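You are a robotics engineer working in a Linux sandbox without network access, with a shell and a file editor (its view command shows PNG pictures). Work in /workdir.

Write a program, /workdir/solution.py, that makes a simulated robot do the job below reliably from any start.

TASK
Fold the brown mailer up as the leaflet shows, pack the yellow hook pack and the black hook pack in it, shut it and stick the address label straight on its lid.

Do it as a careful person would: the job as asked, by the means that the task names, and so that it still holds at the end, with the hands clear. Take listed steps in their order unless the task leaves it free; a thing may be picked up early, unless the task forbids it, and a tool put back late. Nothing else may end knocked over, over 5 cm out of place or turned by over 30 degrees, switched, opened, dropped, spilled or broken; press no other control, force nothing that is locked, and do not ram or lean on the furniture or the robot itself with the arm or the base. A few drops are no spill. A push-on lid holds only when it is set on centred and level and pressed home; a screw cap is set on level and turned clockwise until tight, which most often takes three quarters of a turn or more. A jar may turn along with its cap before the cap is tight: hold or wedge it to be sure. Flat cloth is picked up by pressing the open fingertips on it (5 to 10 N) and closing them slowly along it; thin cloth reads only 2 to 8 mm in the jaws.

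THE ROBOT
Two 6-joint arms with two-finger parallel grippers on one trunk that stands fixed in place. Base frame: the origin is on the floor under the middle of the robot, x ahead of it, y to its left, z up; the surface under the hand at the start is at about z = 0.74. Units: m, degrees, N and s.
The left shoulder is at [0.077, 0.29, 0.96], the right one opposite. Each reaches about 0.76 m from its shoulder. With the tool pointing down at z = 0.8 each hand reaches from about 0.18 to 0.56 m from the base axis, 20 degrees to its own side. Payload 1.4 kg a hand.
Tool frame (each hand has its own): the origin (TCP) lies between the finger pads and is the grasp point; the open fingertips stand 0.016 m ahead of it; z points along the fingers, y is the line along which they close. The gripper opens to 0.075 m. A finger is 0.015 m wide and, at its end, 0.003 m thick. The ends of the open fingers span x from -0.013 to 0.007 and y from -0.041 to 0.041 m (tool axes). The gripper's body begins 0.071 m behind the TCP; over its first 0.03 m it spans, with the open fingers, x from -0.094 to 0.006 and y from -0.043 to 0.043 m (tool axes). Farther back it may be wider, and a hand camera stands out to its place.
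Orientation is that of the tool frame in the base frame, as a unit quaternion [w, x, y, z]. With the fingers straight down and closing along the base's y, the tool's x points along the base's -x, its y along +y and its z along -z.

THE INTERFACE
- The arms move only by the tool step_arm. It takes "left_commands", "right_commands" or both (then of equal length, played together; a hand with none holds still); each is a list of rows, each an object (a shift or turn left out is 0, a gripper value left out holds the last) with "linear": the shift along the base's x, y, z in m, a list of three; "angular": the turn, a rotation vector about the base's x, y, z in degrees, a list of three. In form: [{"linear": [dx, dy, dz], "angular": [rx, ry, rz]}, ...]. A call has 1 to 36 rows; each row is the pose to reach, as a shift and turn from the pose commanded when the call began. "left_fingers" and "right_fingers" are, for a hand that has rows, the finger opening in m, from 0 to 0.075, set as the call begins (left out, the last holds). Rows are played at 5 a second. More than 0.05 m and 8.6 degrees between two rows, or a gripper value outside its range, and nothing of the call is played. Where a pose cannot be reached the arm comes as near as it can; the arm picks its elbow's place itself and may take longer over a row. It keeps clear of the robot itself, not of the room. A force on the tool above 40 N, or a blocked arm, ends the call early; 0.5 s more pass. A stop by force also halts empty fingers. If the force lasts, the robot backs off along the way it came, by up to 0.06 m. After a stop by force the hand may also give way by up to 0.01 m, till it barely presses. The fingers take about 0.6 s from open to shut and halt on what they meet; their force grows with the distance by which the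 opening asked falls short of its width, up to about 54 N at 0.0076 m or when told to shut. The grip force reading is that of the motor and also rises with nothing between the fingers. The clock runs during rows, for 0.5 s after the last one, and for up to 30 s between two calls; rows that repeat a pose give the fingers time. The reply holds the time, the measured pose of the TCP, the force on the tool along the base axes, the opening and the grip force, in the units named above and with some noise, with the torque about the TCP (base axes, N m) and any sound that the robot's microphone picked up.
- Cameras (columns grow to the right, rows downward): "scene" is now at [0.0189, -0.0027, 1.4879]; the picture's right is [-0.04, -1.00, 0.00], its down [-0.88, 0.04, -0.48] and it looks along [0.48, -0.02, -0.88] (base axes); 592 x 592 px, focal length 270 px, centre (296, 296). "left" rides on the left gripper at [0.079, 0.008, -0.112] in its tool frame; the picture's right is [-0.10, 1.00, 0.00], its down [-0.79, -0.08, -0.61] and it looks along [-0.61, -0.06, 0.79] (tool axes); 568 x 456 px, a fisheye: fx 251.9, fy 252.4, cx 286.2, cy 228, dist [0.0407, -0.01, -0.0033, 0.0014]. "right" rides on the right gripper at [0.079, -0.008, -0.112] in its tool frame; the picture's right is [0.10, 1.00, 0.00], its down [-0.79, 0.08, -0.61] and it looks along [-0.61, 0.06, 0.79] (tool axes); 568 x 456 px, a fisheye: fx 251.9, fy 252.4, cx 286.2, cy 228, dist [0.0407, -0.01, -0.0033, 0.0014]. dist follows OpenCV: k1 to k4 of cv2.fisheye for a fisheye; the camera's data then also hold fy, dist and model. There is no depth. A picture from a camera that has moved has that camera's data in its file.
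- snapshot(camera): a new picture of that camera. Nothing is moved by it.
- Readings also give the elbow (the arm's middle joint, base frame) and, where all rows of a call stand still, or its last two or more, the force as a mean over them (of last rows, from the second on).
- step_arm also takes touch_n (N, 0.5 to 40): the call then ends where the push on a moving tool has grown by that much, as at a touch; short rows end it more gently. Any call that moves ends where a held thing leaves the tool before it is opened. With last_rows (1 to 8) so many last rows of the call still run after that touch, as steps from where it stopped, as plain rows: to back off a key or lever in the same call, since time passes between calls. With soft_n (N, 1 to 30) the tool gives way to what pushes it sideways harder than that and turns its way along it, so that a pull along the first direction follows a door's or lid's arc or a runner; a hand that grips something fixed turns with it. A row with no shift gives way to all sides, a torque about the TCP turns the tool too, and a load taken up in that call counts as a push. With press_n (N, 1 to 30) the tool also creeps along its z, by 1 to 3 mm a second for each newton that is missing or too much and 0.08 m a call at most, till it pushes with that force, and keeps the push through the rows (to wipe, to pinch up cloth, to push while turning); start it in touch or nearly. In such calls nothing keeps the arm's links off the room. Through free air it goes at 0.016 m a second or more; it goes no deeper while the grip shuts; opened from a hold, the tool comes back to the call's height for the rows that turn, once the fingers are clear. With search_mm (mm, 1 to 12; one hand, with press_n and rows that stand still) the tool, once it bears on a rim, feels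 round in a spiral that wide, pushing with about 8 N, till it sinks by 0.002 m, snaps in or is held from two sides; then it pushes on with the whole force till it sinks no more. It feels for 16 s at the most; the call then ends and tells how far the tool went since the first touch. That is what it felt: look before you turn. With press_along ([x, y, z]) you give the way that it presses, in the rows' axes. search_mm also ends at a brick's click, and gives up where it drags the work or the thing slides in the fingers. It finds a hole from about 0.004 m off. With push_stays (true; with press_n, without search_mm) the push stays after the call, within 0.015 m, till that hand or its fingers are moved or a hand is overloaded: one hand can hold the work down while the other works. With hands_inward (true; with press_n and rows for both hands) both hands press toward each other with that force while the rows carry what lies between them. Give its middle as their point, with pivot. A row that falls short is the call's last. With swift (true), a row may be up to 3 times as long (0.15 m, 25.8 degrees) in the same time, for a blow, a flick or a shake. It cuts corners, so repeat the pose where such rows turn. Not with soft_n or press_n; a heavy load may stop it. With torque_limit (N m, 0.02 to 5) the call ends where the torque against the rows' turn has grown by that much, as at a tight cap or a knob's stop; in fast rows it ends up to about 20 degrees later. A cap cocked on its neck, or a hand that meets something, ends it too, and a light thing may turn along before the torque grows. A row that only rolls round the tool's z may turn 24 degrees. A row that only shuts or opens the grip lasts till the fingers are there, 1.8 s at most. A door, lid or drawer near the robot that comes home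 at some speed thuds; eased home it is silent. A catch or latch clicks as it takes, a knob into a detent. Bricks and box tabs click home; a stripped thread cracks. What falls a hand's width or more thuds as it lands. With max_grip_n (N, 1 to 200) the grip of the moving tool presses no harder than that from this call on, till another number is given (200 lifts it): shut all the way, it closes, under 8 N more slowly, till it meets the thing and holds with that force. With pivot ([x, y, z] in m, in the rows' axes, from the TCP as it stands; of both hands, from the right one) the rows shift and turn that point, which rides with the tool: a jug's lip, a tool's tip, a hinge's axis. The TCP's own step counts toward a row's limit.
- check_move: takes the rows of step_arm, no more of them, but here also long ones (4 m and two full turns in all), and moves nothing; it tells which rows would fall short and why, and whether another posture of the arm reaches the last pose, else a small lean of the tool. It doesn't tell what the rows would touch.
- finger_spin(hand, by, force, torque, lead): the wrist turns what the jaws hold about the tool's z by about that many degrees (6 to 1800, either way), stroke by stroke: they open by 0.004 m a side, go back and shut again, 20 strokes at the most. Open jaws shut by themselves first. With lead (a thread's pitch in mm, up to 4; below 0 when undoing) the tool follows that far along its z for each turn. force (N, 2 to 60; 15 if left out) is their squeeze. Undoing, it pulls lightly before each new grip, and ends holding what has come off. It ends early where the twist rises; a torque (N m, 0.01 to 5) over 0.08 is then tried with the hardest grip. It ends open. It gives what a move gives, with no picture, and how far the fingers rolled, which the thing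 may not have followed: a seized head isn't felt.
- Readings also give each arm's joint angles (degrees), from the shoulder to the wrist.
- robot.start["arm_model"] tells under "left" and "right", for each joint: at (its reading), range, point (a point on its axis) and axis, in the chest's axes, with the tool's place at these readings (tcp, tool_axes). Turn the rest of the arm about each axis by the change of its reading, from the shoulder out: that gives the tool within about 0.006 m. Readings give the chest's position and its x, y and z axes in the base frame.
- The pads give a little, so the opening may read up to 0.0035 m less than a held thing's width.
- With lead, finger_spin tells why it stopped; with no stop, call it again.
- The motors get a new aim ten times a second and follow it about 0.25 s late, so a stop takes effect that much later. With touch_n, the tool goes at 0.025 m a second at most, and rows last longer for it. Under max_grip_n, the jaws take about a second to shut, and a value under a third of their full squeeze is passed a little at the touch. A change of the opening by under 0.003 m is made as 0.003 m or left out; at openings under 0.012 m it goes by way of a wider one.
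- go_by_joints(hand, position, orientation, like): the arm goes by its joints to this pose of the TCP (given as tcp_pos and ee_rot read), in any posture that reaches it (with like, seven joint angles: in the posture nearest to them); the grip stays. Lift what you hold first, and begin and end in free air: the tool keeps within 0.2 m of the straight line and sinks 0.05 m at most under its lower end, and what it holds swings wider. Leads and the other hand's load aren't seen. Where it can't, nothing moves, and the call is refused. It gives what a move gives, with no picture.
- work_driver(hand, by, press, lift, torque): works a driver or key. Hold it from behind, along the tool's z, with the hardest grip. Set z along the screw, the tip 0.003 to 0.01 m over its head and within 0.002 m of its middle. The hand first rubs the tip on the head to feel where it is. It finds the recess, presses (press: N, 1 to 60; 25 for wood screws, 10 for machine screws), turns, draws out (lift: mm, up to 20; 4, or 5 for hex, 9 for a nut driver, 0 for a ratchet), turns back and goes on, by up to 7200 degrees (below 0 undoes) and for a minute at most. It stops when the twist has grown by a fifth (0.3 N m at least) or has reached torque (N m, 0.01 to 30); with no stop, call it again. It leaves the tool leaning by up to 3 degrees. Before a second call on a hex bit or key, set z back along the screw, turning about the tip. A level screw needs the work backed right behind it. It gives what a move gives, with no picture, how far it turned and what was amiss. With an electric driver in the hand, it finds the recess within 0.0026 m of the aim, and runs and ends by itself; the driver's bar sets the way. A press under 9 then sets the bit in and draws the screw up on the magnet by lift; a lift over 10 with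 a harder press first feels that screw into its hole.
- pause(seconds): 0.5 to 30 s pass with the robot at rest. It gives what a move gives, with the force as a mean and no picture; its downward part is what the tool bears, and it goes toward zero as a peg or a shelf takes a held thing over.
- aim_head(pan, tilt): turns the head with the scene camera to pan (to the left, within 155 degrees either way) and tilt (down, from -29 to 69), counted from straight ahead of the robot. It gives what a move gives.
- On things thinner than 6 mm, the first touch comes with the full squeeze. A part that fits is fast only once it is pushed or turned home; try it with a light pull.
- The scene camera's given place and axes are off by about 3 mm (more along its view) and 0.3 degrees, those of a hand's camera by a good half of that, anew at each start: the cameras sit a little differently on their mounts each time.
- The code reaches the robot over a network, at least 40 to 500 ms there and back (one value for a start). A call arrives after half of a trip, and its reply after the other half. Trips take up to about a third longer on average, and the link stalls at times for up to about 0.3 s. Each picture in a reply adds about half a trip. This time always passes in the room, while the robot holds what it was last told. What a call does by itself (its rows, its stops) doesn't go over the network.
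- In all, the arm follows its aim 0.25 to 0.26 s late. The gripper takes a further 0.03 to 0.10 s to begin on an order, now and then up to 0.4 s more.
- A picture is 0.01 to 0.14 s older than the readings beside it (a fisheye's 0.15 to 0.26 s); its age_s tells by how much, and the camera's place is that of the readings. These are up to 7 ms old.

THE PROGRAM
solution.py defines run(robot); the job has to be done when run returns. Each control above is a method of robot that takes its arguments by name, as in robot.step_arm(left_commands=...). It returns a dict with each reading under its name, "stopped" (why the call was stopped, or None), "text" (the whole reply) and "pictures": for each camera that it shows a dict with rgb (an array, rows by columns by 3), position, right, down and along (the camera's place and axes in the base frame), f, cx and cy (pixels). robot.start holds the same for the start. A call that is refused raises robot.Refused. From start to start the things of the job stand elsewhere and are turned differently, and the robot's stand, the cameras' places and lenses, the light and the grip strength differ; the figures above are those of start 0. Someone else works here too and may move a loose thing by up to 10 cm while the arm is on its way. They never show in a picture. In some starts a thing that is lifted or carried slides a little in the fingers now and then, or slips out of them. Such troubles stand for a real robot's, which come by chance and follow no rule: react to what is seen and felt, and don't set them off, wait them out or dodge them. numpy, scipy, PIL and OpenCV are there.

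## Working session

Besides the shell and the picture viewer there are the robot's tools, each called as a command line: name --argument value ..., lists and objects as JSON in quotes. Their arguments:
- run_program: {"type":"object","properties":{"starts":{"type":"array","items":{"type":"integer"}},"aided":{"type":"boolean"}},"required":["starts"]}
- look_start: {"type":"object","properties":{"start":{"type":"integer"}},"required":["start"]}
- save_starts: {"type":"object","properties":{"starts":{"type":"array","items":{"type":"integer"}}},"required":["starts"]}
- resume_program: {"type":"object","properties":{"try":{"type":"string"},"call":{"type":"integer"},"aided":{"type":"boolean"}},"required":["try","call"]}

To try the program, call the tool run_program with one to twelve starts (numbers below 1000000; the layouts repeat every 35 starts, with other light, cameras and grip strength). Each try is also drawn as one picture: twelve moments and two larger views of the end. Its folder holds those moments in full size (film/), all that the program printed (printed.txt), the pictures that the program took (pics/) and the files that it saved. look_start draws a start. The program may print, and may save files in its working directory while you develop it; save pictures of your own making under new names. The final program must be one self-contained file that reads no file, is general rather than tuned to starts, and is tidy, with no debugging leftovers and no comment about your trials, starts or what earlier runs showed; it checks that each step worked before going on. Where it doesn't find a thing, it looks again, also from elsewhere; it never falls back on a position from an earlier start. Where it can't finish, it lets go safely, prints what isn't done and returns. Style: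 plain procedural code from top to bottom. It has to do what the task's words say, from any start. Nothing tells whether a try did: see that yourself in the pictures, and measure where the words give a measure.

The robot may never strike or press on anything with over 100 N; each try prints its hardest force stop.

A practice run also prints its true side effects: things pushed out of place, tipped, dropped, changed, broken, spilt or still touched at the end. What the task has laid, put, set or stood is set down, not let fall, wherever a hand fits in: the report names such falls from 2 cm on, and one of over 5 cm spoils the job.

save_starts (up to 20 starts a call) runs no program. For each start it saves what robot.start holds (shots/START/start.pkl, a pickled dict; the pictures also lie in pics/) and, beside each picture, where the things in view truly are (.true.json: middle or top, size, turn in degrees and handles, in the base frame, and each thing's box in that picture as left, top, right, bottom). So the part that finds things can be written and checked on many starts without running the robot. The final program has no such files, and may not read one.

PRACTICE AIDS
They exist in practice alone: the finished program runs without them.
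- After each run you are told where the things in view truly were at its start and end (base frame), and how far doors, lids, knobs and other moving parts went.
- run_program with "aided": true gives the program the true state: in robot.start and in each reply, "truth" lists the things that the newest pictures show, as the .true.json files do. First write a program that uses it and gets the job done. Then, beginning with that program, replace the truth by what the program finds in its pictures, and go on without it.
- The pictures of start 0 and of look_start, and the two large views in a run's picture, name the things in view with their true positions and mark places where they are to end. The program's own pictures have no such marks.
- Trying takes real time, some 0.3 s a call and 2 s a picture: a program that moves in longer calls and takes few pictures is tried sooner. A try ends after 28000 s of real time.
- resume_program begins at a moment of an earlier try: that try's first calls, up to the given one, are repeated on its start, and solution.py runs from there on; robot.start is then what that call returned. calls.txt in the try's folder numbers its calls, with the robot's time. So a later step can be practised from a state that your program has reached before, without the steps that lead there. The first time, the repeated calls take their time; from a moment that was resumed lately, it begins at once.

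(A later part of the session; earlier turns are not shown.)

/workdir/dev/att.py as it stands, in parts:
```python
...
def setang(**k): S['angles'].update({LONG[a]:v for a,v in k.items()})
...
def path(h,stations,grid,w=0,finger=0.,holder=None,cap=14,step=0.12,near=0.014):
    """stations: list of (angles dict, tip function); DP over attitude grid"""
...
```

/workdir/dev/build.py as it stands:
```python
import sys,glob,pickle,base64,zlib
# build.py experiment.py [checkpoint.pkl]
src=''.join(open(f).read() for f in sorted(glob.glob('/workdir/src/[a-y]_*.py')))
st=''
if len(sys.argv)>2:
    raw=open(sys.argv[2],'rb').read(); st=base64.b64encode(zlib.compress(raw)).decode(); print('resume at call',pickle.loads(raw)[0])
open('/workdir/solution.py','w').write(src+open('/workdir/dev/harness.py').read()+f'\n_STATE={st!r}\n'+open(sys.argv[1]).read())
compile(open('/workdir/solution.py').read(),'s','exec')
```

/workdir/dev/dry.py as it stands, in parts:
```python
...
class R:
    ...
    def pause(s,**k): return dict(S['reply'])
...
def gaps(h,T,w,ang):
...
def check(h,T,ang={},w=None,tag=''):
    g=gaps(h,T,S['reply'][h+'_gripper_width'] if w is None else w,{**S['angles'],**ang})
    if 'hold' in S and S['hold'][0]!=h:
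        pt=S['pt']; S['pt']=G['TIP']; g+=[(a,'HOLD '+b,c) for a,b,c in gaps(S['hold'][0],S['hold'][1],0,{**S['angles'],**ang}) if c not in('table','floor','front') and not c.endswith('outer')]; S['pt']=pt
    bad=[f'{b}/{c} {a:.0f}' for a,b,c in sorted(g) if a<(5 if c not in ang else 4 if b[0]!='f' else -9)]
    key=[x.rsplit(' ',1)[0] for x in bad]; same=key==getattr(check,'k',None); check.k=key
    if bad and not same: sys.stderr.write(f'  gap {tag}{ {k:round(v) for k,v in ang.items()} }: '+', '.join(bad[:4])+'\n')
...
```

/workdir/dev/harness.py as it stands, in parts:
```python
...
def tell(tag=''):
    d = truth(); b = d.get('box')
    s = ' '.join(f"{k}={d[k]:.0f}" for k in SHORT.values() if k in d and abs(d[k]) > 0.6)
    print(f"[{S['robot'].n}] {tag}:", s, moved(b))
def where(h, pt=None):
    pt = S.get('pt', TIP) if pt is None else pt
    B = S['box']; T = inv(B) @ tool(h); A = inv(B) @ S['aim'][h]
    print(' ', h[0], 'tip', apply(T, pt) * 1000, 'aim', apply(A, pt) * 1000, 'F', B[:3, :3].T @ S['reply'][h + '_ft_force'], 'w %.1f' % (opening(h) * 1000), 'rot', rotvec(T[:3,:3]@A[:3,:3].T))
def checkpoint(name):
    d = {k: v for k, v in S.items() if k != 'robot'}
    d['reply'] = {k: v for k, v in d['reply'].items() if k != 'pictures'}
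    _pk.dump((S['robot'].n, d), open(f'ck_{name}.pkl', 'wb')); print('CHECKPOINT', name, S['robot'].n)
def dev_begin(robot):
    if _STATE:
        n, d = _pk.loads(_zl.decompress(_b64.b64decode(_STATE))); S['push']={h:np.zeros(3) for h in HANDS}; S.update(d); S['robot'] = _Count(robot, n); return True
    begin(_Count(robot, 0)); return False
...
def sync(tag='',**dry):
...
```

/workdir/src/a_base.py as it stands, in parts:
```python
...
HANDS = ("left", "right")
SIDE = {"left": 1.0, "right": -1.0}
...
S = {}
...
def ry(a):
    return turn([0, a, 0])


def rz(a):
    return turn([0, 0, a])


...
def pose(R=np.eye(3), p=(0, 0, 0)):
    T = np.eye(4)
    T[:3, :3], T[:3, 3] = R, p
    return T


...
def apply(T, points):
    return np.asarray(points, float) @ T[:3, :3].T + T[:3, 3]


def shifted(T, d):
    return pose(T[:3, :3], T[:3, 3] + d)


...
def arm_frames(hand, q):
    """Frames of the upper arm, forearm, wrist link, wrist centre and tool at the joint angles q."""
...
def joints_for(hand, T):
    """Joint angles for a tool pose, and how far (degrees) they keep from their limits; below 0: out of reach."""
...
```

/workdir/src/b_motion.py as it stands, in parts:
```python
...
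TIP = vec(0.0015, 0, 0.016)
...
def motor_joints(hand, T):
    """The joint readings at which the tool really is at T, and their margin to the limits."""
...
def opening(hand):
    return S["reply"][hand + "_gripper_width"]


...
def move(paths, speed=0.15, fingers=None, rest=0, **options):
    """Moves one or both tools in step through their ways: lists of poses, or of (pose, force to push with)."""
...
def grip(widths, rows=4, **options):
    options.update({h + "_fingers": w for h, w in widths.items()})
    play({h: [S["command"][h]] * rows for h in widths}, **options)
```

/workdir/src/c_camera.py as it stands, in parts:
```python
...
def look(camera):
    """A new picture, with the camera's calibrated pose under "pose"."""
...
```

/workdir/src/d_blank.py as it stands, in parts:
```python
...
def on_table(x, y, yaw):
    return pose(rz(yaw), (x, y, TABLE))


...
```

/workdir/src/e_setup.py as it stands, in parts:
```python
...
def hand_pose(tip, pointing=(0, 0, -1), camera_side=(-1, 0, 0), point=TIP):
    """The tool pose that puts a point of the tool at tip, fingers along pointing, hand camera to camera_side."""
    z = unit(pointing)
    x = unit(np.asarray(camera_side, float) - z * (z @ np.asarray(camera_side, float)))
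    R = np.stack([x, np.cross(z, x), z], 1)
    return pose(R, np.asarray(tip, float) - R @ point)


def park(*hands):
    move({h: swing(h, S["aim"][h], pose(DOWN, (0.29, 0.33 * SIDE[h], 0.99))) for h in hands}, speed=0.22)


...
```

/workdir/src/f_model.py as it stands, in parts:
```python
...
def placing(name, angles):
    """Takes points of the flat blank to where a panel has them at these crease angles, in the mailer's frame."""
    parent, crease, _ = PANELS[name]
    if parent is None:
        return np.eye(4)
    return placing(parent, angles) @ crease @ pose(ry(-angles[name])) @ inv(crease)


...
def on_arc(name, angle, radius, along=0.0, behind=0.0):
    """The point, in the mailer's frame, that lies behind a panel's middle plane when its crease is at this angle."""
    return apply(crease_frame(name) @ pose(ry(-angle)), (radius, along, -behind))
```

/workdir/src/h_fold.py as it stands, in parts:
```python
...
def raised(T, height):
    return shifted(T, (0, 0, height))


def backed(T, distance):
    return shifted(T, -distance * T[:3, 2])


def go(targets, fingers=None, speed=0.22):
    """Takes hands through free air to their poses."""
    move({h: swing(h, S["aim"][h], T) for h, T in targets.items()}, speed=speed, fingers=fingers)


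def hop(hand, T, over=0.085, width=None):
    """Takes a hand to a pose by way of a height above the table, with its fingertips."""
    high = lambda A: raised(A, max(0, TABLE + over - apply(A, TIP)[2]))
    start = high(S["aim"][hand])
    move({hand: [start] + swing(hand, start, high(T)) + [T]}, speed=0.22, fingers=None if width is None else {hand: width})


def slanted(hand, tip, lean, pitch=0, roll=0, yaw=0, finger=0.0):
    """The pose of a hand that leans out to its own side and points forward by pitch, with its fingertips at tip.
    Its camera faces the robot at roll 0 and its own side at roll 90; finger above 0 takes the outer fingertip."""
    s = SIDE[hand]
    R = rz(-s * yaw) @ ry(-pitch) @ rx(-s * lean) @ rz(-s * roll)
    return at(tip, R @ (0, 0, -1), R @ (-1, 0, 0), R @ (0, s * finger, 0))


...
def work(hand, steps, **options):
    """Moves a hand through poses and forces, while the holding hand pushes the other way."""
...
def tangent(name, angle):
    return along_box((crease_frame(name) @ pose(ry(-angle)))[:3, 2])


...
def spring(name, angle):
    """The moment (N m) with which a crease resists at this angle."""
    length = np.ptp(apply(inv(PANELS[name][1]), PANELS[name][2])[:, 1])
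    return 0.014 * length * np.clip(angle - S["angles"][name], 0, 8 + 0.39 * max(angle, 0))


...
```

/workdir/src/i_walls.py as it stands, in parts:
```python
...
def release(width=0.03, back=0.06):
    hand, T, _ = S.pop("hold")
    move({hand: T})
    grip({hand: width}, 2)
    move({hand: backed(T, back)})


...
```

```bash
cd /workdir; cat > /tmp/a.py <<'E'
import sys; sys.path.insert(0,'/workdir/dev'); from att import *
setang(F=89,B=89,lfe=90,rfe=90,lbe=90,rbe=90,lo=90,ro=90,lt=90,rt=90,li=90,ri=90,lw=0,rw=0)
for bx,by,yaw in ((0.378,0,-8),(0.39,0,0),(0.42,0,0),(0.36,0,0)):
  S['box']=on_table(bx,by,yaw); print(bx,yaw)
  for h in HANDS[:1+(yaw!=0)]:
    s=SIDE[h]
    for roll in (-90,90):
     for lean in (50,65,75):
      o=[]
      for w in (-15,30,60,90,135):
        setang(Lid=0,T=0,**{h[0]+'w':w}); P=slanted(h,on_arc(h+' wing',w,0.036,-s*0.18,0.003),lean,0,roll,finger=-0.027)
        g=gaps(h,P,0.054,skip=(h+' wing',))[0]
        fr=arm_frames(h,joints_for(h,P)[0]); ym=max(s*apply(fr[k],c[:3]/1000)[1]*1000+c[3] for k,c in zip(_FR,_X)) if 0 else 0
        o.append('%3.0f/%2.0f%s'%(joints_for(h,P)[1],g[0],g[2][:2]+g[2][-2:]))
      print(' ',h,roll,lean,*o,np.round(joints_for(h,P)[0]))
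E
python3 /tmp/a.py
```

```text
0.378 -8
  left -90 50  34/91tale  34/91tale  31/34liid  27/29liid  21/11liid [ 13.  32. 111.  31.  40.  97.]
  left -90 65  24/66tale  24/66tale  23/66tale  23/30liid  22/13liid [ 10.  39. 113.  23.  25.  96.]
  left -90 75  14/51tale  14/51tale  14/38liid  13/31liid  13/14liid [ 10.  45. 114.  15.  15.  97.]
  left 90 50  30/23flap  35/27flap  38/24flap  39/15flap  39/11flap [ 20.  35.  90.  42.  41. -72.]
  left 90 65  23/86tale  23/87tale  23/30liid  23/16liid  24/23flap [ 15.  36.  96.  33.  26. -73.]
  left 90 75  13/62tale  13/63tale  13/32liid  13/17liid  14/24flap [ 13.  38.  99.  25.  16. -72.]
  right -90 50  11/91tale   9/91tale   5/34liid  -0/29liid  -6/11liid [ 15.  20. 134.   1.  45. 124.]
  right -90 65   9/66tale   7/66tale   1/66tale  -6/30liid -13/13liid [ 12.  29. 141. -26.  32. 131.]
  right -90 75   1/51tale  -2/51tale -10/38liid -19/31liid -26/14liid [ 12.  40. 143. -55.  25. 144.]
  right 90 50  41/23flap  42/27flap  43/24flap  44/15flap  46/11flap [ 20.  22. 111.  18.  48. -50.]
  right 90 65  26/86tale  26/87tale  28/30liid  29/16liid  32/23flap [ 15.  22. 122.  -4.  34. -45.]
  right 90 75  16/62tale  17/63tale  18/32liid  20/17liid  23/24flap [ 12.  26. 129. -27.  25. -35.]
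0.39 0
  left -90 50  23/91tale  23/91tale  19/34liid  14/29liid   8/11liid [ 13.  28. 120.  17.  42. 110.]
  left -90 65  23/66tale  23/66tale  21/66tale  14/30liid   4/13liid [ 10.  34. 125.  -0.  27. 114.]
  left -90 75  13/51tale  13/51tale  13/38liid   7/31liid  -6/14liid [ 10.  41. 128. -22.  18. 124.]
  left 90 50  39/23flap  39/27flap  40/24flap  41/15flap  42/11flap [ 19.  30.  97.  31.  44. -61.]
  left 90 65  24/86tale  24/87tale  24/30liid  25/16liid  27/23flap [ 14.  31. 106.  15.  29. -59.]
  left 90 75  13/62tale  13/63tale  14/32liid  15/17liid  17/24flap [ 12.  33. 113.  -3.  19. -51.]
0.42 0
  left -90 50  24/91tale  23/91tale  20/34liid  15/29liid  10/11liid [ 12.  33. 111.  22.  41. 108.]
  left -90 65  23/66tale  23/66tale  21/66tale  15/30liid   6/13liid [ 10.  39. 116.   6.  27. 112.]
  left -90 75  13/51tale  13/51tale  13/38liid   9/31liid  -4/14liid [  9.  44. 119. -14.  18. 122.]
  left 90 50  37/23flap  39/27flap  40/24flap  40/15flap  41/11flap [ 18.  36.  87.  36.  43. -63.]
  left 90 65  24/86tale  24/87tale  24/30liid  25/16liid  26/23flap [ 13.  36.  97.  21.  28. -60.]
  left 90 75  13/62tale  13/63tale  14/32liid  15/17liid  17/24flap [ 11.  38. 103.   3.  19. -53.]
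0.36 0
  left -90 50  23/91tale  22/91tale  18/34liid  13/29liid   6/11liid [ 14.  23. 128.  13.  42. 112.]
  left -90 65  23/66tale  23/66tale  20/66tale  12/30liid   2/13liid [ 12.  31. 133.  -7.  27. 116.]
  left -90 75  13/51tale  13/51tale  13/38liid   5/31liid  -9/14liid [ 11.  38. 136. -30.  18. 127.]
  left 90 50  39/23flap  40/27flap  40/24flap  41/15flap  42/11flap [ 21.  24. 106.  26.  44. -59.]
  left 90 65  24/86tale  24/87tale  24/30liid  26/16liid  27/23flap [ 16.  25. 115.   9.  29. -56.]
  left 90 75  13/62tale  14/63tale  14/32liid  15/17liid  18/24flap [ 13.  28. 121.  -9.  20. -48.]
```

```bash
cd /workdir; cat > src/k_lid.py <<'E'


# ---------------------------------------------------------------- the lid

def pinch(hand, T, width=0.06, back=0.06):
    """Comes along the fingers to pose T, shuts the jaws and keeps them there as the holding hand."""
    hop(hand, backed(T, back), width=width, over=0.2)
    move({hand: T}, speed=0.1)
    check(hand, T)
    grip({hand: 0})
    S["hold"] = hand, T, 0
    return opening(hand) > 0.001


def crease_over(hand, name, along, lean, gap=0.0):
    """Pushes a flap of the standing lid round with the front finger, then shuts the jaws on flap and lid."""
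    radius, width = 0.036, 0.054
    front = lambda a, r=radius: slanted(hand, on_arc(name, a, r, along, np.interp(a, (60, 100), (0.0045, 0.0015))), lean, 0, 90, finger=-width / 2)
    hop(hand, backed(front(-25), 0.04), width=width, over=0.2)
    steps = [front(-25)]
    for a in range(0, 136, 15):
        steps.append((front(a), spring(name, a) / radius * tangent(name, a)))
        check(hand, steps[-1][0], {name: a})
    work(hand, steps, speed=0.07); where(hand); tell(135)
    shut = slanted(hand, on_arc(name, 180, 0.032, along, 0.0015), lean, 0, 90)
    work(hand, [shut], fingers={hand: gap}, rest=10); where(hand, TIP); tell('shut')
    work(hand, [shut], fingers={hand: width}, rest=2)
    work(hand, [front(a) for a in (135, 115, 95, 80)] + [backed(front(80), 0.05)], speed=0.1)
E
cat > dev/x16.py <<'E'
def run(robot):
    dev_begin(robot); robot=S['robot']
    hand,holder='right','left'; s=SIDE[hand]
    print(pinch(holder,slanted(holder,on_arc(holder+' wing',0,0.018,s*0.172),60,0,90))); sync('held',lw=0)
    crease_over(hand,'flap',s*0.01,40); release(0.05); sync('flap',T=95); look('scene')
    checkpoint('h')
E
python3 dev/build.py dev/x16.py runs/054_start0/ck_g.pkl; python3 dev/dry.py
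```

```text
resume at call 208
dry ok  gap {'flap': 0}: HOLD f+/left wing -1, HOLD f-/left wing -1
```

resume_program --try "054_start0" --call 208 --aided true

```text
start 0: the program ran to its end; ended at 455 s after 12 calls; force stops 1, the hardest at 40 N; side effects: none; picture: runs/055_start0/film.png
truly, at the start (base frame, m): brown mailer middle [0.391, 0.018, 0.741], turned -100.0 degrees; hook pack middle [0.32, 0.259, 0.749], turned -74.0 degrees; brown mailer inside top [0.395, 0.017, 0.743], turned -100.0 degrees; hook pack middle [0.467, 0.33, 0.749], turned 12.0 degrees; address label middle [0.5, -0.372, 0.815], turned -109.0 degrees; brown mailer right front ear middle [0.287, -0.075, 0.741], turned to -0.0 degrees (shut 90.0, open 0.0); brown mailer right outer wall middle [0.37, -0.099, 0.741], turned to -0.0 degrees (shut 90.0, open 0.0); brown mailer right wall top middle [0.364, -0.133, 0.741], turned to 0.0 degrees (shut 90.0, open 0.0); brown mailer right inner wall middle [0.358, -0.165, 0.741], turned to 0.0 degrees (shut 90.0, open 0.0); brown mailer front wall middle [0.306, 0.033, 0.741], turned to 0.0 degrees (shut 90.0, open 0.0); brown mailer right back ear middle [0.456, -0.106, 0.741], turned to 0.0 degrees (shut 90.0, open 0.0); brown mailer left front ear middle [0.327, 0.141, 0.741], turned to -0.0 degrees (shut 90.0, open 0.0); brown mailer back wall middle [0.477, 0.002, 0.741], turned to -0.0 degrees (shut 90.0, open 0.0); brown mailer left outer wall middle [0.413, 0.135, 0.741], turned to -0.0 degrees (shut 90.0, open 0.0); brown mailer left wall top middle [0.419, 0.168, 0.741], turned to 0.0 degrees (shut 90.0, open 0.0); brown mailer left inner wall middle [0.425, 0.201, 0.741], turned to 0.0 degrees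 (shut 90.0, open 0.0)
truly, at the end (base frame, m): brown mailer middle [0.351, 0.027, 0.741], turned -121.0 degrees; hook pack middle [0.337, -0.009, 0.752], turned -30.0 degrees; brown mailer inside top [0.354, 0.025, 0.743], turned -121.0 degrees; hook pack middle [0.35, 0.054, 0.752], turned -18.0 degrees; address label middle [0.5, -0.372, 0.815], turned -109.0 degrees; brown mailer tuck flap middle [0.397, 0.0, 0.939], turned to 1.5 degrees (shut 90.0, open 0.0); brown mailer left lid wing middle [0.445, 0.086, 0.858], turned to 11.7 degrees (shut 90.0, open 0.0); brown mailer lid middle [0.398, -0.001, 0.857], turned to 0.1 degrees (shut 90.0, open 0.0); brown mailer left wall top middle [0.395, 0.1, 0.803], turned to 89.3 degrees (shut 90.0, open 0.0); brown mailer right lid wing middle [0.347, -0.086, 0.858], turned to 0.1 degrees (shut 90.0, open 0.0); brown mailer left outer wall middle [0.396, 0.103, 0.772], turned to 89.5 degrees (shut 90.0, open 0.0); brown mailer left inner wall middle [0.393, 0.097, 0.773], turned to 90.0 degrees (shut 90.0, open 0.0); brown mailer right wall top middle [0.307, -0.046, 0.802], turned to 92.9 degrees (shut 90.0, open 0.0); brown mailer back wall middle [0.399, -0.002, 0.772], turned to 90.6 degrees (shut 90.0, open 0.0); brown mailer front wall middle [0.302, 0.057, 0.772], turned to 89.4 degrees (shut 90.0, open 0.0); brown mailer right inner wall middle [0.309, -0.043, 0.772], turned to 86.4 degrees (shut 90.0, open 0.0)
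truly, parts that move: brown mailer right front ear turns from 90 (shut) to 0 (open) degrees: -0 at the start, -0 to -0 on the way, -0 at the end; brown mailer right outer wall turns from 90 (shut) to 0 (open) degrees: -0 at the start, -0 to 89.6 on the way, 89.6 at the end; brown mailer right wall top turns from 90 (shut) to 0 (open) degrees: 0 at the start, 0 to 93 on the way, 92.9 at the end; brown mailer right inner wall turns from 90 (shut) to 0 (open) degrees: 0 at the start, 0 to 86.4 on the way, 86.4 at the end; brown mailer front wall turns from 90 (shut) to 0 (open) degrees: 0 at the start, 0 to 89.4 on the way, 89.4 at the end; brown mailer right back ear turns from 90 (shut) to 0 (open) degrees: 0 at the start, 0 to 0 on the way, 0 at the end; brown mailer left front ear turns from 90 (shut) to 0 (open) degrees: -0 at the start, -0 to -0 on the way, -0 at the end; brown mailer back wall turns from 90 (shut) to 0 (open) degrees: -0 at the start, -0 to 90.6 on the way, 90.6 at the end
True
[211] held: F=89 B=90 lo=90 lt=89 li=90 rt=93 ri=86 | box [0.375, 0.001, 0.742] -9.0 t0
  r tip [ 40.7 -12.3 141.2] aim [ 29.3 -10.  147.9] F [-4.9 -3.7  0.6] w 53.6 rot [-1.2 -2.7 -0.6]
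[213] 135: F=89 B=90 T=6 lo=90 lt=89 li=90 rt=93 ri=86 lw=24 | box [0.349, 0.032, 0.742] -33.0 t0
  r tip [ 54.8 -10.6 134.8] aim [ 54.4 -10.  140.5] F [ 0.2 -0.7  1.3] w 0.0 rot [-1.1 -0.3  0.2]
[214] shut: B=90 T=2 lo=90 lt=89 li=90 ro=90 rt=93 ri=86 lw=19 | box [0.353, 0.024, 0.742] -28.0 t0
[219] flap: F=89 B=91 T=2 lo=90 lt=89 li=90 rt=93 ri=86 lw=12 | box [0.351, 0.027, 0.741] -31.0 t0
CHECKPOINT h 220
```

```bash
cd /workdir; cat > dev/x16.py <<'E'
def run(robot):
    dev_begin(robot); robot=S['robot']
    hand,holder='right','left'; s=SIDE[hand]
    print(pinch(holder,slanted(holder,on_arc('lid',0,0.026,-s*0.061),70,0,90),back=0.08)); sync('held',lw=0); where(holder)
    crease_over(hand,'flap',s*0.0,40); release(0.05,0.08); sync('flap',T=95); look('scene')
    checkpoint('h')
E
python3 dev/build.py dev/x16.py runs/054_start0/ck_g.pkl; python3 dev/dry.py
```

```text
resume at call 208
dry ok  gap {}: body/left wing 4
  gap {'flap': 0}: HOLD f+/left wing -1, HOLD f-/left wing -1, HOLD f+/lid -1, HOLD f-/lid -1
  gap {'flap': 90}: HOLD f+/left wing -1, HOLD f-/left wing -1, HOLD f+/lid -1, HOLD f-/lid -1
  gap {'flap': 120}: HOLD f+/left wing -1, HOLD f-/left wing -1, HOLD f+/lid -1, HOLD f-/lid -1
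```

resume_program --try "054_start0" --call 208 --aided true

```text
start 0: the program ran to its end; ended at 455 s after 12 calls; force stops 0; side effects: none; picture: runs/056_start0/film.png
truly, at the start (base frame, m): brown mailer middle [0.391, 0.018, 0.741], turned -100.0 degrees; hook pack middle [0.32, 0.259, 0.749], turned -74.0 degrees; brown mailer inside top [0.395, 0.017, 0.743], turned -100.0 degrees; hook pack middle [0.467, 0.33, 0.749], turned 12.0 degrees; address label middle [0.5, -0.372, 0.815], turned -109.0 degrees; brown mailer right front ear middle [0.287, -0.075, 0.741], turned to -0.0 degrees (shut 90.0, open 0.0); brown mailer right outer wall middle [0.37, -0.099, 0.741], turned to -0.0 degrees (shut 90.0, open 0.0); brown mailer right wall top middle [0.364, -0.133, 0.741], turned to 0.0 degrees (shut 90.0, open 0.0); brown mailer right inner wall middle [0.358, -0.165, 0.741], turned to 0.0 degrees (shut 90.0, open 0.0); brown mailer front wall middle [0.306, 0.033, 0.741], turned to 0.0 degrees (shut 90.0, open 0.0); brown mailer right back ear middle [0.456, -0.106, 0.741], turned to 0.0 degrees (shut 90.0, open 0.0); brown mailer left front ear middle [0.327, 0.141, 0.741], turned to -0.0 degrees (shut 90.0, open 0.0); brown mailer back wall middle [0.477, 0.002, 0.741], turned to -0.0 degrees (shut 90.0, open 0.0); brown mailer left outer wall middle [0.413, 0.135, 0.741], turned to -0.0 degrees (shut 90.0, open 0.0); brown mailer left wall top middle [0.419, 0.168, 0.741], turned to 0.0 degrees (shut 90.0, open 0.0); brown mailer left inner wall middle [0.425, 0.201, 0.741], turned to 0.0 degrees (shut 90.0, open 0.0)
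truly, at the end (base frame, m): brown mailer middle [0.363, 0.007, 0.741], turned -101.0 degrees; hook pack middle [0.36, -0.032, 0.752], turned -9.0 degrees; brown mailer inside top [0.367, 0.007, 0.743], turned -101.0 degrees; hook pack middle [0.352, 0.034, 0.752], turned -1.0 degrees; address label middle [0.5, -0.372, 0.815], turned -109.0 degrees; brown mailer left lid wing middle [0.431, 0.095, 0.858], turned to 8.2 degrees (shut 90.0, open 0.0); brown mailer tuck flap middle [0.387, 0.003, 0.909], turned to 95.2 degrees (shut 90.0, open 0.0); brown mailer left wall top middle [0.379, 0.091, 0.803], turned to 89.2 degrees (shut 90.0, open 0.0); brown mailer lid middle [0.415, -0.003, 0.857], turned to 1.4 degrees (shut 90.0, open 0.0); brown mailer right lid wing middle [0.396, -0.1, 0.858], turned to 0.1 degrees (shut 90.0, open 0.0); brown mailer left outer wall middle [0.379, 0.094, 0.772], turned to 89.5 degrees (shut 90.0, open 0.0); brown mailer left inner wall middle [0.378, 0.087, 0.773], turned to 90.1 degrees (shut 90.0, open 0.0); brown mailer right wall top middle [0.347, -0.076, 0.802], turned to 92.9 degrees (shut 90.0, open 0.0); brown mailer back wall middle [0.418, -0.003, 0.772], turned to 90.9 degrees (shut 90.0, open 0.0); brown mailer right inner wall middle [0.347, -0.072, 0.772], turned to 86.4 degrees (shut 90.0, open 0.0); brown mailer right outer wall middle [0.346, -0.08, 0.772], turned to 89.6 degrees (shut 90.0, open 0.0)
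truly, parts that move: brown mailer right front ear turns from 90 (shut) to 0 (open) degrees: -0 at the start, -0 to -0 on the way, -0 at the end; brown mailer right outer wall turns from 90 (shut) to 0 (open) degrees: -0 at the start, -0 to 89.6 on the way, 89.6 at the end; brown mailer right wall top turns from 90 (shut) to 0 (open) degrees: 0 at the start, 0 to 93 on the way, 92.9 at the end; brown mailer right inner wall turns from 90 (shut) to 0 (open) degrees: 0 at the start, 0 to 86.4 on the way, 86.4 at the end; brown mailer front wall turns from 90 (shut) to 0 (open) degrees: 0 at the start, 0 to 89.5 on the way, 89.5 at the end; brown mailer right back ear turns from 90 (shut) to 0 (open) degrees: 0 at the start, 0 to 0 on the way, 0 at the end; brown mailer left front ear turns from 90 (shut) to 0 (open) degrees: -0 at the start, -0 to -0 on the way, -0 at the end; brown mailer back wall turns from 90 (shut) to 0 (open) degrees: -0 at the start, -0 to 90.9 on the way, 90.9 at the end
True
[211] held: F=89 B=90 Lid=2 lo=90 lt=89 li=90 rt=93 ri=86 lw=6 | box [0.365, 0.001, 0.742] -8.0 t0
  l tip [68.6 59.8 87.6] aim [70.6 60.8 88.5] F [ 2.3 -0.2 -0.5] w 33.9 rot [ 0.2  0.5 -0.2]
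  r tip [ 20.9  -9.9 134.9] aim [ 27.1   0.  147.2] F [-4.5 -3.6  2.1] w 54.2 rot [-3.4  0.8  0.6]
[213] 135: B=91 Lid=4 T=117 lo=90 lt=89 li=90 ro=90 rt=93 ri=86 lw=2 | box [0.385, -0.001, 0.742] 0.0 t0
  r tip [ 46.2  -7.4 130.4] aim [ 52.3   0.  140.4] F [ 1.8 -0.9  1.7] w 8.4 rot [-3.   1.2 -0.3]
[214] shut: B=91 Lid=1 T=172 lo=90 lt=89 li=90 ro=90 rt=93 ri=86 lw=9 | box [0.363, 0.01, 0.742] -11.0 t0
[219] flap: B=91 Lid=1 T=95 lo=90 lt=89 li=90 ro=90 rt=93 ri=86 lw=8 | box [0.363, 0.007, 0.741] -11.0 t0
CHECKPOINT h 220
```

```bash
cd /workdir; cat >> src/k_lid.py <<'E'


def on_flap(hand, angle, lean=35):
    return slanted(hand, on_arc("flap", angle, 0.02, 0.02 * SIDE[hand]), lean, angle + S["angles"]["lid"] + S["angles"]["back"] - 90, 90)


def roof(hand, lid, flap, pitch, lean=25, radius=0.036):
    """The pose of jaws 42 mm apart whose front fingertip is on the tuck flap at these angles of lid and flap."""
    angles = {**S["angles"], "lid": lid, "flap": flap}
    return slanted(hand, apply(placing("flap", angles), (0.2275 + radius, 0.01 * SIDE[hand], -0.001)), lean, pitch, 90, finger=-0.021)
E
cat > dev/x17.py <<'E'
def run(robot):
    dev_begin(robot); robot=S['robot']
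    holder='right'
    T=on_flap(holder,68)
    hop(holder,raised(backed(T,0.06),-0.012),width=0.07,over=0.2)
    move({holder:raised(T,-0.012)},speed=0.1); tell('at')
    move({holder:T},fingers={holder:0},rest=4); where(holder); tell('pinch')
    move({holder:[on_flap(holder,a) for a in (50,30,15,0)]},speed=0.08); sync('straight',T=0)
    S['hold']=holder,on_flap(holder,0),2.5
    crease_over('left','left wing',-0.18,60); release(0.04); sync('left wing',lw=100)
    park('right')
    holder='left'
    pinch(holder,on_flap(holder,0)); where(holder); S['hold']=holder,S['hold'][1],2.5; sync('held')
    crease_over('right','right wing',0.18,60); sync('right wing',rw=100)
    S.pop('hold'); move({holder:[on_flap(holder,a) for a in (0,15,30,50,68)]},speed=0.08)
    grip({holder:0.04},2); move({holder:backed(S['aim'][holder],0.06)}); sync('flap',T=68)
    park('left','right'); look('scene'); sync('parked')
    checkpoint('i')
E
python3 dev/build.py dev/x17.py runs/056_start0/ck_h.pkl; python3 dev/dry.py
```

```text
resume at call 220
dry ok  gap {'left wing': 0}: HOLD f+/flap -1, HOLD f-/flap -1
  gap {'right wing': 0}: HOLD f+/flap -1, HOLD f-/flap -1
run:940>park:457 move({h: swing(h, S["aim"][h], pose(DOWN -> door 471
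```

```bash
cd /workdir; sed -i "s/    park('left','right'); look/    go({h:slanted(h,(-0.04,SIDE[h]*0.17,0.17),25,10,45) for h in HANDS}); look/" dev/x17.py; python3 dev/build.py dev/x17.py runs/056_start0/ck_h.pkl; python3 dev/dry.py
```

```text
resume at call 220
dry ok  gap {'left wing': 0}: HOLD f+/flap -1, HOLD f-/flap -1
  gap {'right wing': 0}: HOLD f+/flap -1, HOLD f-/flap -1
run:940>go:554 move({h: swing(h, S["aim"][h], T) for h, -> door 431
```

resume_program --try "056_start0" --call 220 --aided true

```text
start 0: the program ran to its end; ended at 517 s after 26 calls; force stops 0; side effects: none; picture: runs/057_start0/film.png
truly, at the start (base frame, m): brown mailer middle [0.391, 0.018, 0.741], turned -100.0 degrees; hook pack middle [0.32, 0.259, 0.749], turned -74.0 degrees; brown mailer inside top [0.395, 0.017, 0.743], turned -100.0 degrees; hook pack middle [0.467, 0.33, 0.749], turned 12.0 degrees; address label middle [0.5, -0.372, 0.815], turned -109.0 degrees; brown mailer right front ear middle [0.287, -0.075, 0.741], turned to -0.0 degrees (shut 90.0, open 0.0); brown mailer right outer wall middle [0.37, -0.099, 0.741], turned to -0.0 degrees (shut 90.0, open 0.0); brown mailer right wall top middle [0.364, -0.133, 0.741], turned to 0.0 degrees (shut 90.0, open 0.0); brown mailer right inner wall middle [0.358, -0.165, 0.741], turned to 0.0 degrees (shut 90.0, open 0.0); brown mailer front wall middle [0.306, 0.033, 0.741], turned to 0.0 degrees (shut 90.0, open 0.0); brown mailer right back ear middle [0.456, -0.106, 0.741], turned to 0.0 degrees (shut 90.0, open 0.0); brown mailer left front ear middle [0.327, 0.141, 0.741], turned to -0.0 degrees (shut 90.0, open 0.0); brown mailer back wall middle [0.477, 0.002,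 0.741], turned to -0.0 degrees (shut 90.0, open 0.0); brown mailer left outer wall middle [0.413, 0.135, 0.741], turned to -0.0 degrees (shut 90.0, open 0.0); brown mailer left wall top middle [0.419, 0.168, 0.741], turned to 0.0 degrees (shut 90.0, open 0.0); brown mailer left inner wall middle [0.425, 0.201, 0.741], turned to 0.0 degrees (shut 90.0, open 0.0)
truly, at the end (base frame, m): brown mailer middle [0.351, 0.012, 0.741], turned -102.0 degrees; hook pack middle [0.349, -0.03, 0.752], turned -10.0 degrees; brown mailer inside top [0.355, 0.011, 0.743], turned -102.0 degrees; hook pack middle [0.345, 0.036, 0.752], turned -3.0 degrees; address label middle [0.5, -0.372, 0.815], turned -109.0 degrees; brown mailer right lid wing middle [0.368, -0.068, 0.858], turned to 96.2 degrees (shut 90.0, open 0.0); brown mailer left lid wing middle [0.399, 0.078, 0.858], turned to 96.0 degrees (shut 90.0, open 0.0); brown mailer right wall top middle [0.334, -0.071, 0.802], turned to 92.9 degrees (shut 90.0, open 0.0); brown mailer left wall top middle [0.369, 0.095, 0.803], turned to 89.2 degrees (shut 90.0, open 0.0); brown mailer right outer wall middle [0.333, -0.075, 0.772], turned to 89.6 degrees (shut 90.0, open 0.0); brown mailer right inner wall middle [0.334, -0.068, 0.772], turned to 86.5 degrees (shut 90.0, open 0.0); brown mailer left outer wall middle [0.37, 0.099, 0.772], turned to 89.5 degrees (shut 90.0, open 0.0); brown mailer left inner wall middle [0.368, 0.092, 0.773], turned to 90.1 degrees (shut 90.0, open 0.0); brown mailer tuck flap middle [0.385, 0.005, 0.931], turned to 44.1 degrees (shut 90.0, open 0.0); brown mailer lid middle [0.405, 0.0, 0.857], turned to 1.4 degrees (shut 90.0, open 0.0); brown mailer front wall middle [0.296, 0.024, 0.772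], turned to 89.5 degrees (shut 90.0, open 0.0)
truly, parts that move: brown mailer right front ear turns from 90 (shut) to 0 (open) degrees: -0 at the start, -0 to -0 on the way, -0 at the end; brown mailer right outer wall turns from 90 (shut) to 0 (open) degrees: -0 at the start, -0 to 89.6 on the way, 89.6 at the end; brown mailer right wall top turns from 90 (shut) to 0 (open) degrees: 0 at the start, 0 to 93 on the way, 92.9 at the end; brown mailer right inner wall turns from 90 (shut) to 0 (open) degrees: 0 at the start, 0 to 86.5 on the way, 86.5 at the end; brown mailer front wall turns from 90 (shut) to 0 (open) degrees: 0 at the start, 0 to 89.5 on the way, 89.5 at the end; brown mailer right back ear turns from 90 (shut) to 0 (open) degrees: 0 at the start, 0 to 0 on the way, 0 at the end; brown mailer left front ear turns from 90 (shut) to 0 (open) degrees: -0 at the start, -0 to -0 on the way, -0 at the end; brown mailer back wall turns from 90 (shut) to 0 (open) degrees: -0 at the start, -0 to 90.9 on the way, 90 at the end
[222] at: B=91 Lid=1 T=95 lo=90 lt=89 li=90 ro=90 rt=93 ri=86 lw=8 
  r tip [ 27.7 -18.2 184.7] aim [ 32.3 -20.  179.1] F [-0.4 -0.6  0.8] w 2.0 rot [-0.2 -0.3 -0.6]
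[223] pinch: B=91 Lid=-1 T=70 lo=90 lt=89 li=90 ro=90 rt=93 ri=86 lw=8 | box [0.366, 0.01, 0.744] -11.0 t2
[224] straight: B=90 Lid=-3 T=10 lo=90 lt=89 li=90 ro=90 rt=93 ri=86 lw=8 | box [0.361, 0.01, 0.743] -11.0 t1
  l tip [ 35.6  52.9 126.8] aim [ 32.1  52.6 126.1] F [-7.2  2.4  1.5] w 53.9 rot [ 0.5 -1.  -0.5]
[226] 135: F=90 B=90 Lid=-4 T=4 lo=90 lt=89 li=90 rt=93 ri=86 lw=139 | box [0.359, 0.009, 0.742] -9.0 t0
  l tip [ 58.7  48.6 128.1] aim [ 57.1  45.  125. ] F [3.8 2.3 1.6] w 5.5 rot [ 0.  -0.6  0. ]
[227] shut: F=90 B=90 Lid=4 T=-1 lo=90 lt=89 li=90 rt=93 ri=86 lw=172 | box [0.362, 0.009, 0.745] -10.0 t3
[232] left wing: F=90 B=90 Lid=-1 T=27 lo=90 lt=89 li=90 rt=93 ri=86 lw=96 | box [0.361, 0.009, 0.741] -10.0 t0
  l tip [ 58.6  18.6 192.6] aim [ 59.7  20.  192.5] F [-1.8  1.2  1.3] w 2.0 rot [-0.1 -0.6 -0.3]
[236] held: F=90 B=90 Lid=-2 T=3 lo=90 lt=89 li=90 rt=93 ri=86 lw=96 | box [0.35, 0.012, 0.743] -11.0 t2
  r tip [ 28.8 -52.  119.7] aim [ 31.5 -52.6 125.7] F [-4.  -3.7  0.7] w 54.2 rot [-1.1 -0.8  0.6]
[238] 135: F=90 B=90 Lid=-3 T=2 lt=89 li=90 ro=90 rt=93 ri=86 lw=96 rw=142 | box [0.345, 0.014, 0.742] -11.0 t1
  r tip [ 53.2 -47.6 121.3] aim [ 56.5 -45.  125. ] F [-1.3 -5.   2.5] w 6.7 rot [-0.9 -0.1  0.4]
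[239] shut: F=90 B=90 Lid=3 T=-3 lt=89 li=90 ro=90 rt=93 ri=86 lw=96 rw=172 | box [0.348, 0.014, 0.744] -12.0 t2
[241] right wing: B=90 Lid=-2 T=1 lo=90 lt=89 li=90 ro=90 rt=93 ri=86 lw=96 rw=96 | box [0.347, 0.014, 0.743] -11.0 t1
[244] flap: B=90 Lid=1 T=44 lo=90 lt=89 li=90 ro=90 rt=93 ri=86 lw=96 rw=96 | box [0.351, 0.012, 0.741] -12.0 t0
[246] parked: F=90 Lid=1 T=44 lo=90 lt=89 li=90 ro=90 rt=93 ri=86 lw=96 rw=96 
CHECKPOINT i 246
```

```bash
cd /workdir; cat > dev/x18.py <<'E'
def run(robot):
    dev_begin(robot); robot=S['robot']
    hand='right'; s=SIDE[hand]
    hop(hand,roof(hand,0,15,0,35),width=0.042,over=0.25); tell('at')
    def st(*a):
        T=roof(hand,*a); check(hand,T,{'lid':a[0],'flap':a[1]}); return T
    for leg in ([(0,40,0,35),(0,60,0,35),(0,80,0,30)],[(0,95,-5,25),(0,110,-10)],[(15,112,-5),(30,112,5)],[(45,112,20),(55,112,30)],[(62,112,37),(68,110,42)]):
        move({hand:[st(*a) for a in leg]},speed=0.05); where(hand); tell(leg[-1])
    look('scene'); look('left'); checkpoint('j')
    rear=lambda a,p:slanted(hand,on_arc('lid',a,0.076,s*0.01,0.0025),25,p,90,finger=0.021)
    for leg in ([(72,30),(78,12)],[(84,0),(89,-8)]):
        move({hand:[rear(*a) for a in leg]},speed=0.05); where(hand); tell(leg[-1])
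    for f in (3,7):
        move({hand:[(rear(90,-8),(0,0,-f))]},rest=2); where(hand); tell(f)
    move({hand:[rear(90,-8),raised(rear(90,-8),0.08)]},speed=0.06); tell('up'); robot.pause(seconds=10); tell('later')
    park(hand); look('scene'); sync('parked'); checkpoint('k')
E
python3 dev/build.py dev/x18.py runs/057_start0/ck_i.pkl; python3 dev/dry.py
```

```text
resume at call 246
dry ok  gap {'lid': 68, 'flap': 110}: f+/front 4
```

resume_program --try "057_start0" --call 246 --aided true

```text
start 0: the program ran to its end; ended at 554 s after 16 calls; force stops 0; side effects: none; picture: runs/058_start0/film.png
truly, at the start (base frame, m): brown mailer middle [0.391, 0.018, 0.741], turned -100.0 degrees; hook pack middle [0.32, 0.259, 0.749], turned -74.0 degrees; brown mailer inside top [0.395, 0.017, 0.743], turned -100.0 degrees; hook pack middle [0.467, 0.33, 0.749], turned 12.0 degrees; address label middle [0.5, -0.372, 0.815], turned -109.0 degrees; brown mailer right front ear middle [0.287, -0.075, 0.741], turned to -0.0 degrees (shut 90.0, open 0.0); brown mailer right outer wall middle [0.37, -0.099, 0.741], turned to -0.0 degrees (shut 90.0, open 0.0); brown mailer right wall top middle [0.364, -0.133, 0.741], turned to 0.0 degrees (shut 90.0, open 0.0); brown mailer right inner wall middle [0.358, -0.165, 0.741], turned to 0.0 degrees (shut 90.0, open 0.0); brown mailer front wall middle [0.306, 0.033, 0.741], turned to 0.0 degrees (shut 90.0, open 0.0); brown mailer right back ear middle [0.456, -0.106, 0.741], turned to 0.0 degrees (shut 90.0, open 0.0); brown mailer left front ear middle [0.327, 0.141, 0.741], turned to -0.0 degrees (shut 90.0, open 0.0); brown mailer back wall middle [0.477, 0.002, 0.741], turned to -0.0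 degrees (shut 90.0, open 0.0); brown mailer left outer wall middle [0.413, 0.135, 0.741], turned to -0.0 degrees (shut 90.0, open 0.0); brown mailer left wall top middle [0.419, 0.168, 0.741], turned to 0.0 degrees (shut 90.0, open 0.0); brown mailer left inner wall middle [0.425, 0.201, 0.741], turned to 0.0 degrees (shut 90.0, open 0.0)
truly, at the end (base frame, m): hook pack middle [0.35, -0.029, 0.752], turned -10.0 degrees; hook pack middle [0.346, 0.038, 0.752], turned -3.0 degrees; address label middle [0.5, -0.372, 0.815], turned -109.0 degrees; brown mailer left wall top middle [0.37, 0.097, 0.803], turned to 89.2 degrees (shut 90.0, open 0.0); brown mailer left outer wall middle [0.371, 0.1, 0.772], turned to 89.5 degrees (shut 90.0, open 0.0); brown mailer left lid wing middle [0.369, 0.086, 0.778], turned to 95.9 degrees (shut 90.0, open 0.0); brown mailer left inner wall middle [0.37, 0.093, 0.773], turned to 90.2 degrees (shut 90.0, open 0.0); brown mailer lid middle [0.353, 0.013, 0.8], turned to 91.2 degrees (shut 90.0, open 0.0); brown mailer front wall middle [0.297, 0.025, 0.772], turned to 89.2 degrees (shut 90.0, open 0.0); brown mailer tuck flap middle [0.3, 0.025, 0.771], turned to 88.4 degrees (shut 90.0, open 0.0); brown mailer right wall top middle [0.335, -0.07, 0.802], turned to 92.8 degrees (shut 90.0, open 0.0); brown mailer right lid wing middle [0.338, -0.06, 0.778], turned to 96.1 degrees (shut 90.0, open 0.0); brown mailer right inner wall middle [0.336, -0.066, 0.772], turned to 86.5 degrees (shut 90.0, open 0.0); brown mailer right outer wall middle [0.335, -0.073, 0.772], turned to 89.6 degrees (shut 90.0, open 0.0); label feeder middle [0.538, -0.385, 0.777], turned -109.0 degrees; door lever middle [0.089, 0.464, 1.021], turned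 to -0.0 degrees (shut 0.0, open 40.0)
truly, parts that move: brown mailer right front ear turns from 90 (shut) to 0 (open) degrees: -0 at the start, -0 to -0 on the way, -0 at the end; brown mailer right outer wall turns from 90 (shut) to 0 (open) degrees: -0 at the start, -0 to 89.6 on the way, 89.6 at the end; brown mailer right wall top turns from 90 (shut) to 0 (open) degrees: 0 at the start, 0 to 92.9 on the way, 92.8 at the end; brown mailer right inner wall turns from 90 (shut) to 0 (open) degrees: 0 at the start, 0 to 86.5 on the way, 86.5 at the end; brown mailer front wall turns from 90 (shut) to 0 (open) degrees: 0 at the start, 0 to 89.5 on the way, 89.2 at the end; brown mailer right back ear turns from 90 (shut) to 0 (open) degrees: 0 at the start, 0 to 0 on the way, 0 at the end; brown mailer left front ear turns from 90 (shut) to 0 (open) degrees: -0 at the start, -0 to -0 on the way, -0 at the end; brown mailer back wall turns from 90 (shut) to 0 (open) degrees: -0 at the start, -0 to 91.3 on the way, 91.2 at the end
[247] at: B=90 Lid=1 T=44 lo=90 lt=89 li=90 ro=90 rt=93 ri=86 lw=96 rw=96 
  r tip [ 20.3  -8.8 183.7] aim [ 21.5 -10.  181.2] F [-0.7 -1.8  1.9] w 42.3 rot [ 0.3 -0.4  0.5]
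[248] (0, 80, 0, 30): B=91 Lid=8 T=63 lo=90 lt=89 li=90 ro=90 rt=93 ri=86 lw=96 rw=96 
  r tip [ 15.8  -9.6 167.5] aim [ 21.8 -10.  162.5] F [-4.1 -4.1  3.1] w 42.6 rot [0.  0.6 0.6]
[249] (0, 110, -10): F=90 B=91 Lid=11 T=97 lt=89 li=90 ro=90 rt=93 ri=86 lw=96 rw=96 
  r tip [-21.1  -6.1 136.8] aim [-22.6 -10.  130.9] F [3.2 2.2 3.1] w 42.0 rot [ 0.3 -1.1  0.2]
[250] (30, 112, 5): F=90 B=91 Lid=23 T=113 lt=89 li=90 ro=90 rt=93 ri=86 lw=96 rw=96 
  r tip [-44.4  -4.7  94.2] aim [-44.1 -10.   91.1] F [0.4 1.4 4.9] w 41.8 rot [-0.  -0.8 -0.1]
[251] (55, 112, 30): F=90 B=91 Lid=51 T=113 lt=89 li=90 ro=90 rt=93 ri=86 lw=96 rw=96 | box [0.352, 0.013, 0.741] -12.0 t0
  r tip [-51.7  -4.3  70.1] aim [-49.2 -10.   67.8] F [-0.5 -0.3  3.1] w 42.0 rot [ 0.5 -0.6 -0.6]
[252] (68, 110, 42): F=90 B=91 Lid=66 T=110 lt=89 li=90 ro=90 rt=93 ri=86 lw=96 rw=96 
CHECKPOINT j 254
  r tip [-16.3  -3.2  82.8] aim [-17.3 -10.   80.7] F [-1.9 -2.1  1.5] w 41.8 rot [ 0.5 -1.3  0. ]
[255] (78, 12): F=90 B=91 Lid=77 T=100 lt=89 li=90 ro=90 rt=93 ri=86 lw=96 rw=96 | box [0.353, 0.013, 0.741] -12.0 t0
  r tip [-17.1  -2.7  68.6] aim [-19.4 -10.   66.3] F [-2.9 -3.   2.8] w 41.8 rot [ 0.6 -1.2  0.8]
[256] (89, -8): F=89 B=91 Lid=88 T=92 lt=89 li=90 ro=90 rt=93 ri=86 lw=96 rw=96 
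  r tip [-17.6  -1.   65.7] aim [-19.5 -10.   65. ] F [-0.4 -1.5  6.3] w 41.5 rot [ 0.6 -1.2  0.8]
[257] 3: F=89 B=91 Lid=91 T=88 lt=89 li=90 ro=90 rt=93 ri=86 lw=96 rw=96 
  r tip [-16.3  -0.2  66.6] aim [-19.5 -10.   65. ] F [-1.3 -0.8 11.3] w 41.5 rot [ 1.  -1.3  1. ]
[258] 7: F=89 B=91 Lid=91 T=88 lt=89 li=90 ro=90 rt=93 ri=86 lw=96 rw=96 
[259] up: F=89 B=91 Lid=91 T=88 lt=89 li=90 ro=90 rt=93 ri=86 lw=96 rw=96 
[260] later: F=89 B=91 Lid=91 T=88 lt=89 li=90 ro=90 rt=93 ri=86 lw=96 rw=96 
[262] parked: F=89 B=91 Lid=91 T=88 lo=90 lt=89 li=90 rt=93 ri=86 lw=96 rw=96 
CHECKPOINT k 262
```

```bash
cd /workdir; cat > dev/x19.py <<'E'
def run(robot):
    dev_begin(robot); robot=S['robot']
    hand='right'
    L=shifted(pose(rz(-19),(0.5,-0.372,0.815)),S['_off'])
    for tip,p,y in (((-0.07,0,0.05),35,0),((-0.09,0,0.0),70,0),((-0.08,0.05,-0.01),60,-40)):
        R=rz(y)@ry(-p); T=L@hand_pose(tip,R@(0,0,-1),R@(-1,0,0)); print(motor_joints(hand,T))
        go({hand:T},{hand:0.075}); look(hand)
    park(hand)
    h='left'
    for tip,p in (((0.60,0.0,0.93),65),((0.66,-0.03,0.88),70)):
        R=rz(-12)@ry(-p); T=hand_pose(tip,R@(0,0,-1),R@(-1,0,0)); print(motor_joints(h,T))
        hop(h,T,over=0.2,width=0.075); look(h)
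E
python3 dev/build.py dev/x19.py runs/058_start0/ck_k.pkl; python3 dev/dry.py; python3 - <<'E'
import cv2
im=cv2.imread('/workdir/runs/005_start0/pics/015_right.png')[::-1,::-1]
cv2.imwrite('/workdir/dev/m.png',cv2.resize(im,None,fx=2,fy=2,interpolation=cv2.INTER_CUBIC))
E
```

```text
resume at call 262
dry ok
```

View /workdir/dev/m.png

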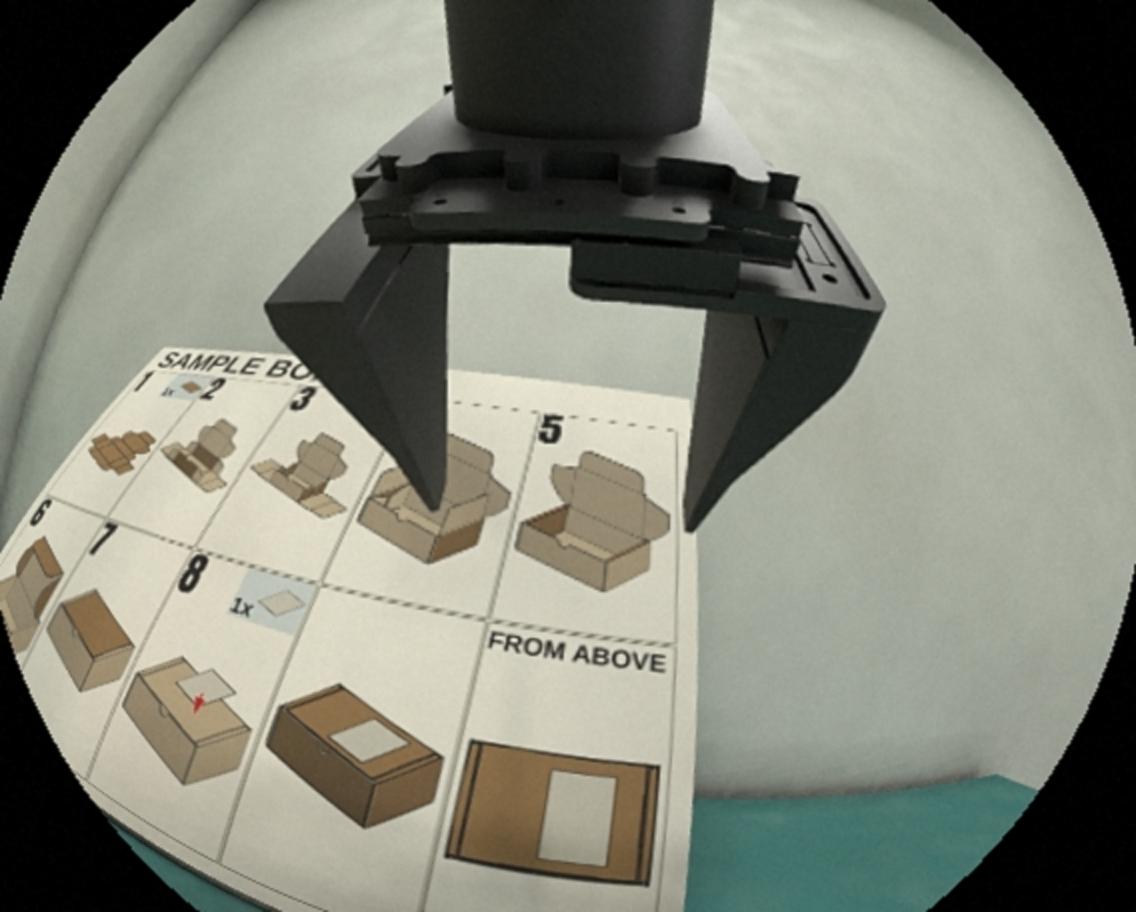

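```bash
cd /workdir; python3 - <<'E'
import cv2,numpy as np,json
K=np.array([[251.9,0,286.2],[0,252.4,228],[0,0,1]]);D=np.array([0.0407,-0.01,-0.0033,0.0014])
def und(p):
    p=np.array(p,float); p=np.c_[567-(p[:,0]-.5)/2,455-(p[:,1]-.5)/2]
    return cv2.fisheye.undistortPoints(p[None],K,D)[0].astype(np.float32)
H=cv2.getPerspectiveTransform(und([(471,740),(660,764),(649,885),(446,857)]),np.float32([(89.7,58),(-89.7,58),(-89.7,-58),(89.7,-58)]))
q=cv2.perspectiveTransform(und([(552,769),(616,778),(607,867),(538,859)])[None],H)[0]; print(q,q.mean(0))
# leaflets of other starts
ims=[]
for s in (0,1,2,3,5,8,13,19,22,30,33,27):
    im=cv2.imread(f'shots/{s}/pics/000_scene.png'); ims.append(cv2.resize(im[90:290,150:450],None,fx=1.6,fy=1.6,interpolation=cv2.INTER_CUBIC))
cv2.imwrite('dev/m.png',np.vstack([np.hstack(ims[i:i+3]) for i in range(0,12,3)]))
E
```

```text
[[  9.725918  42.781063]
 [-49.839775  41.126266]
 [-51.13252  -43.686867]
 [  9.487581 -43.721146]] [-20.4397      -0.87516975]
```

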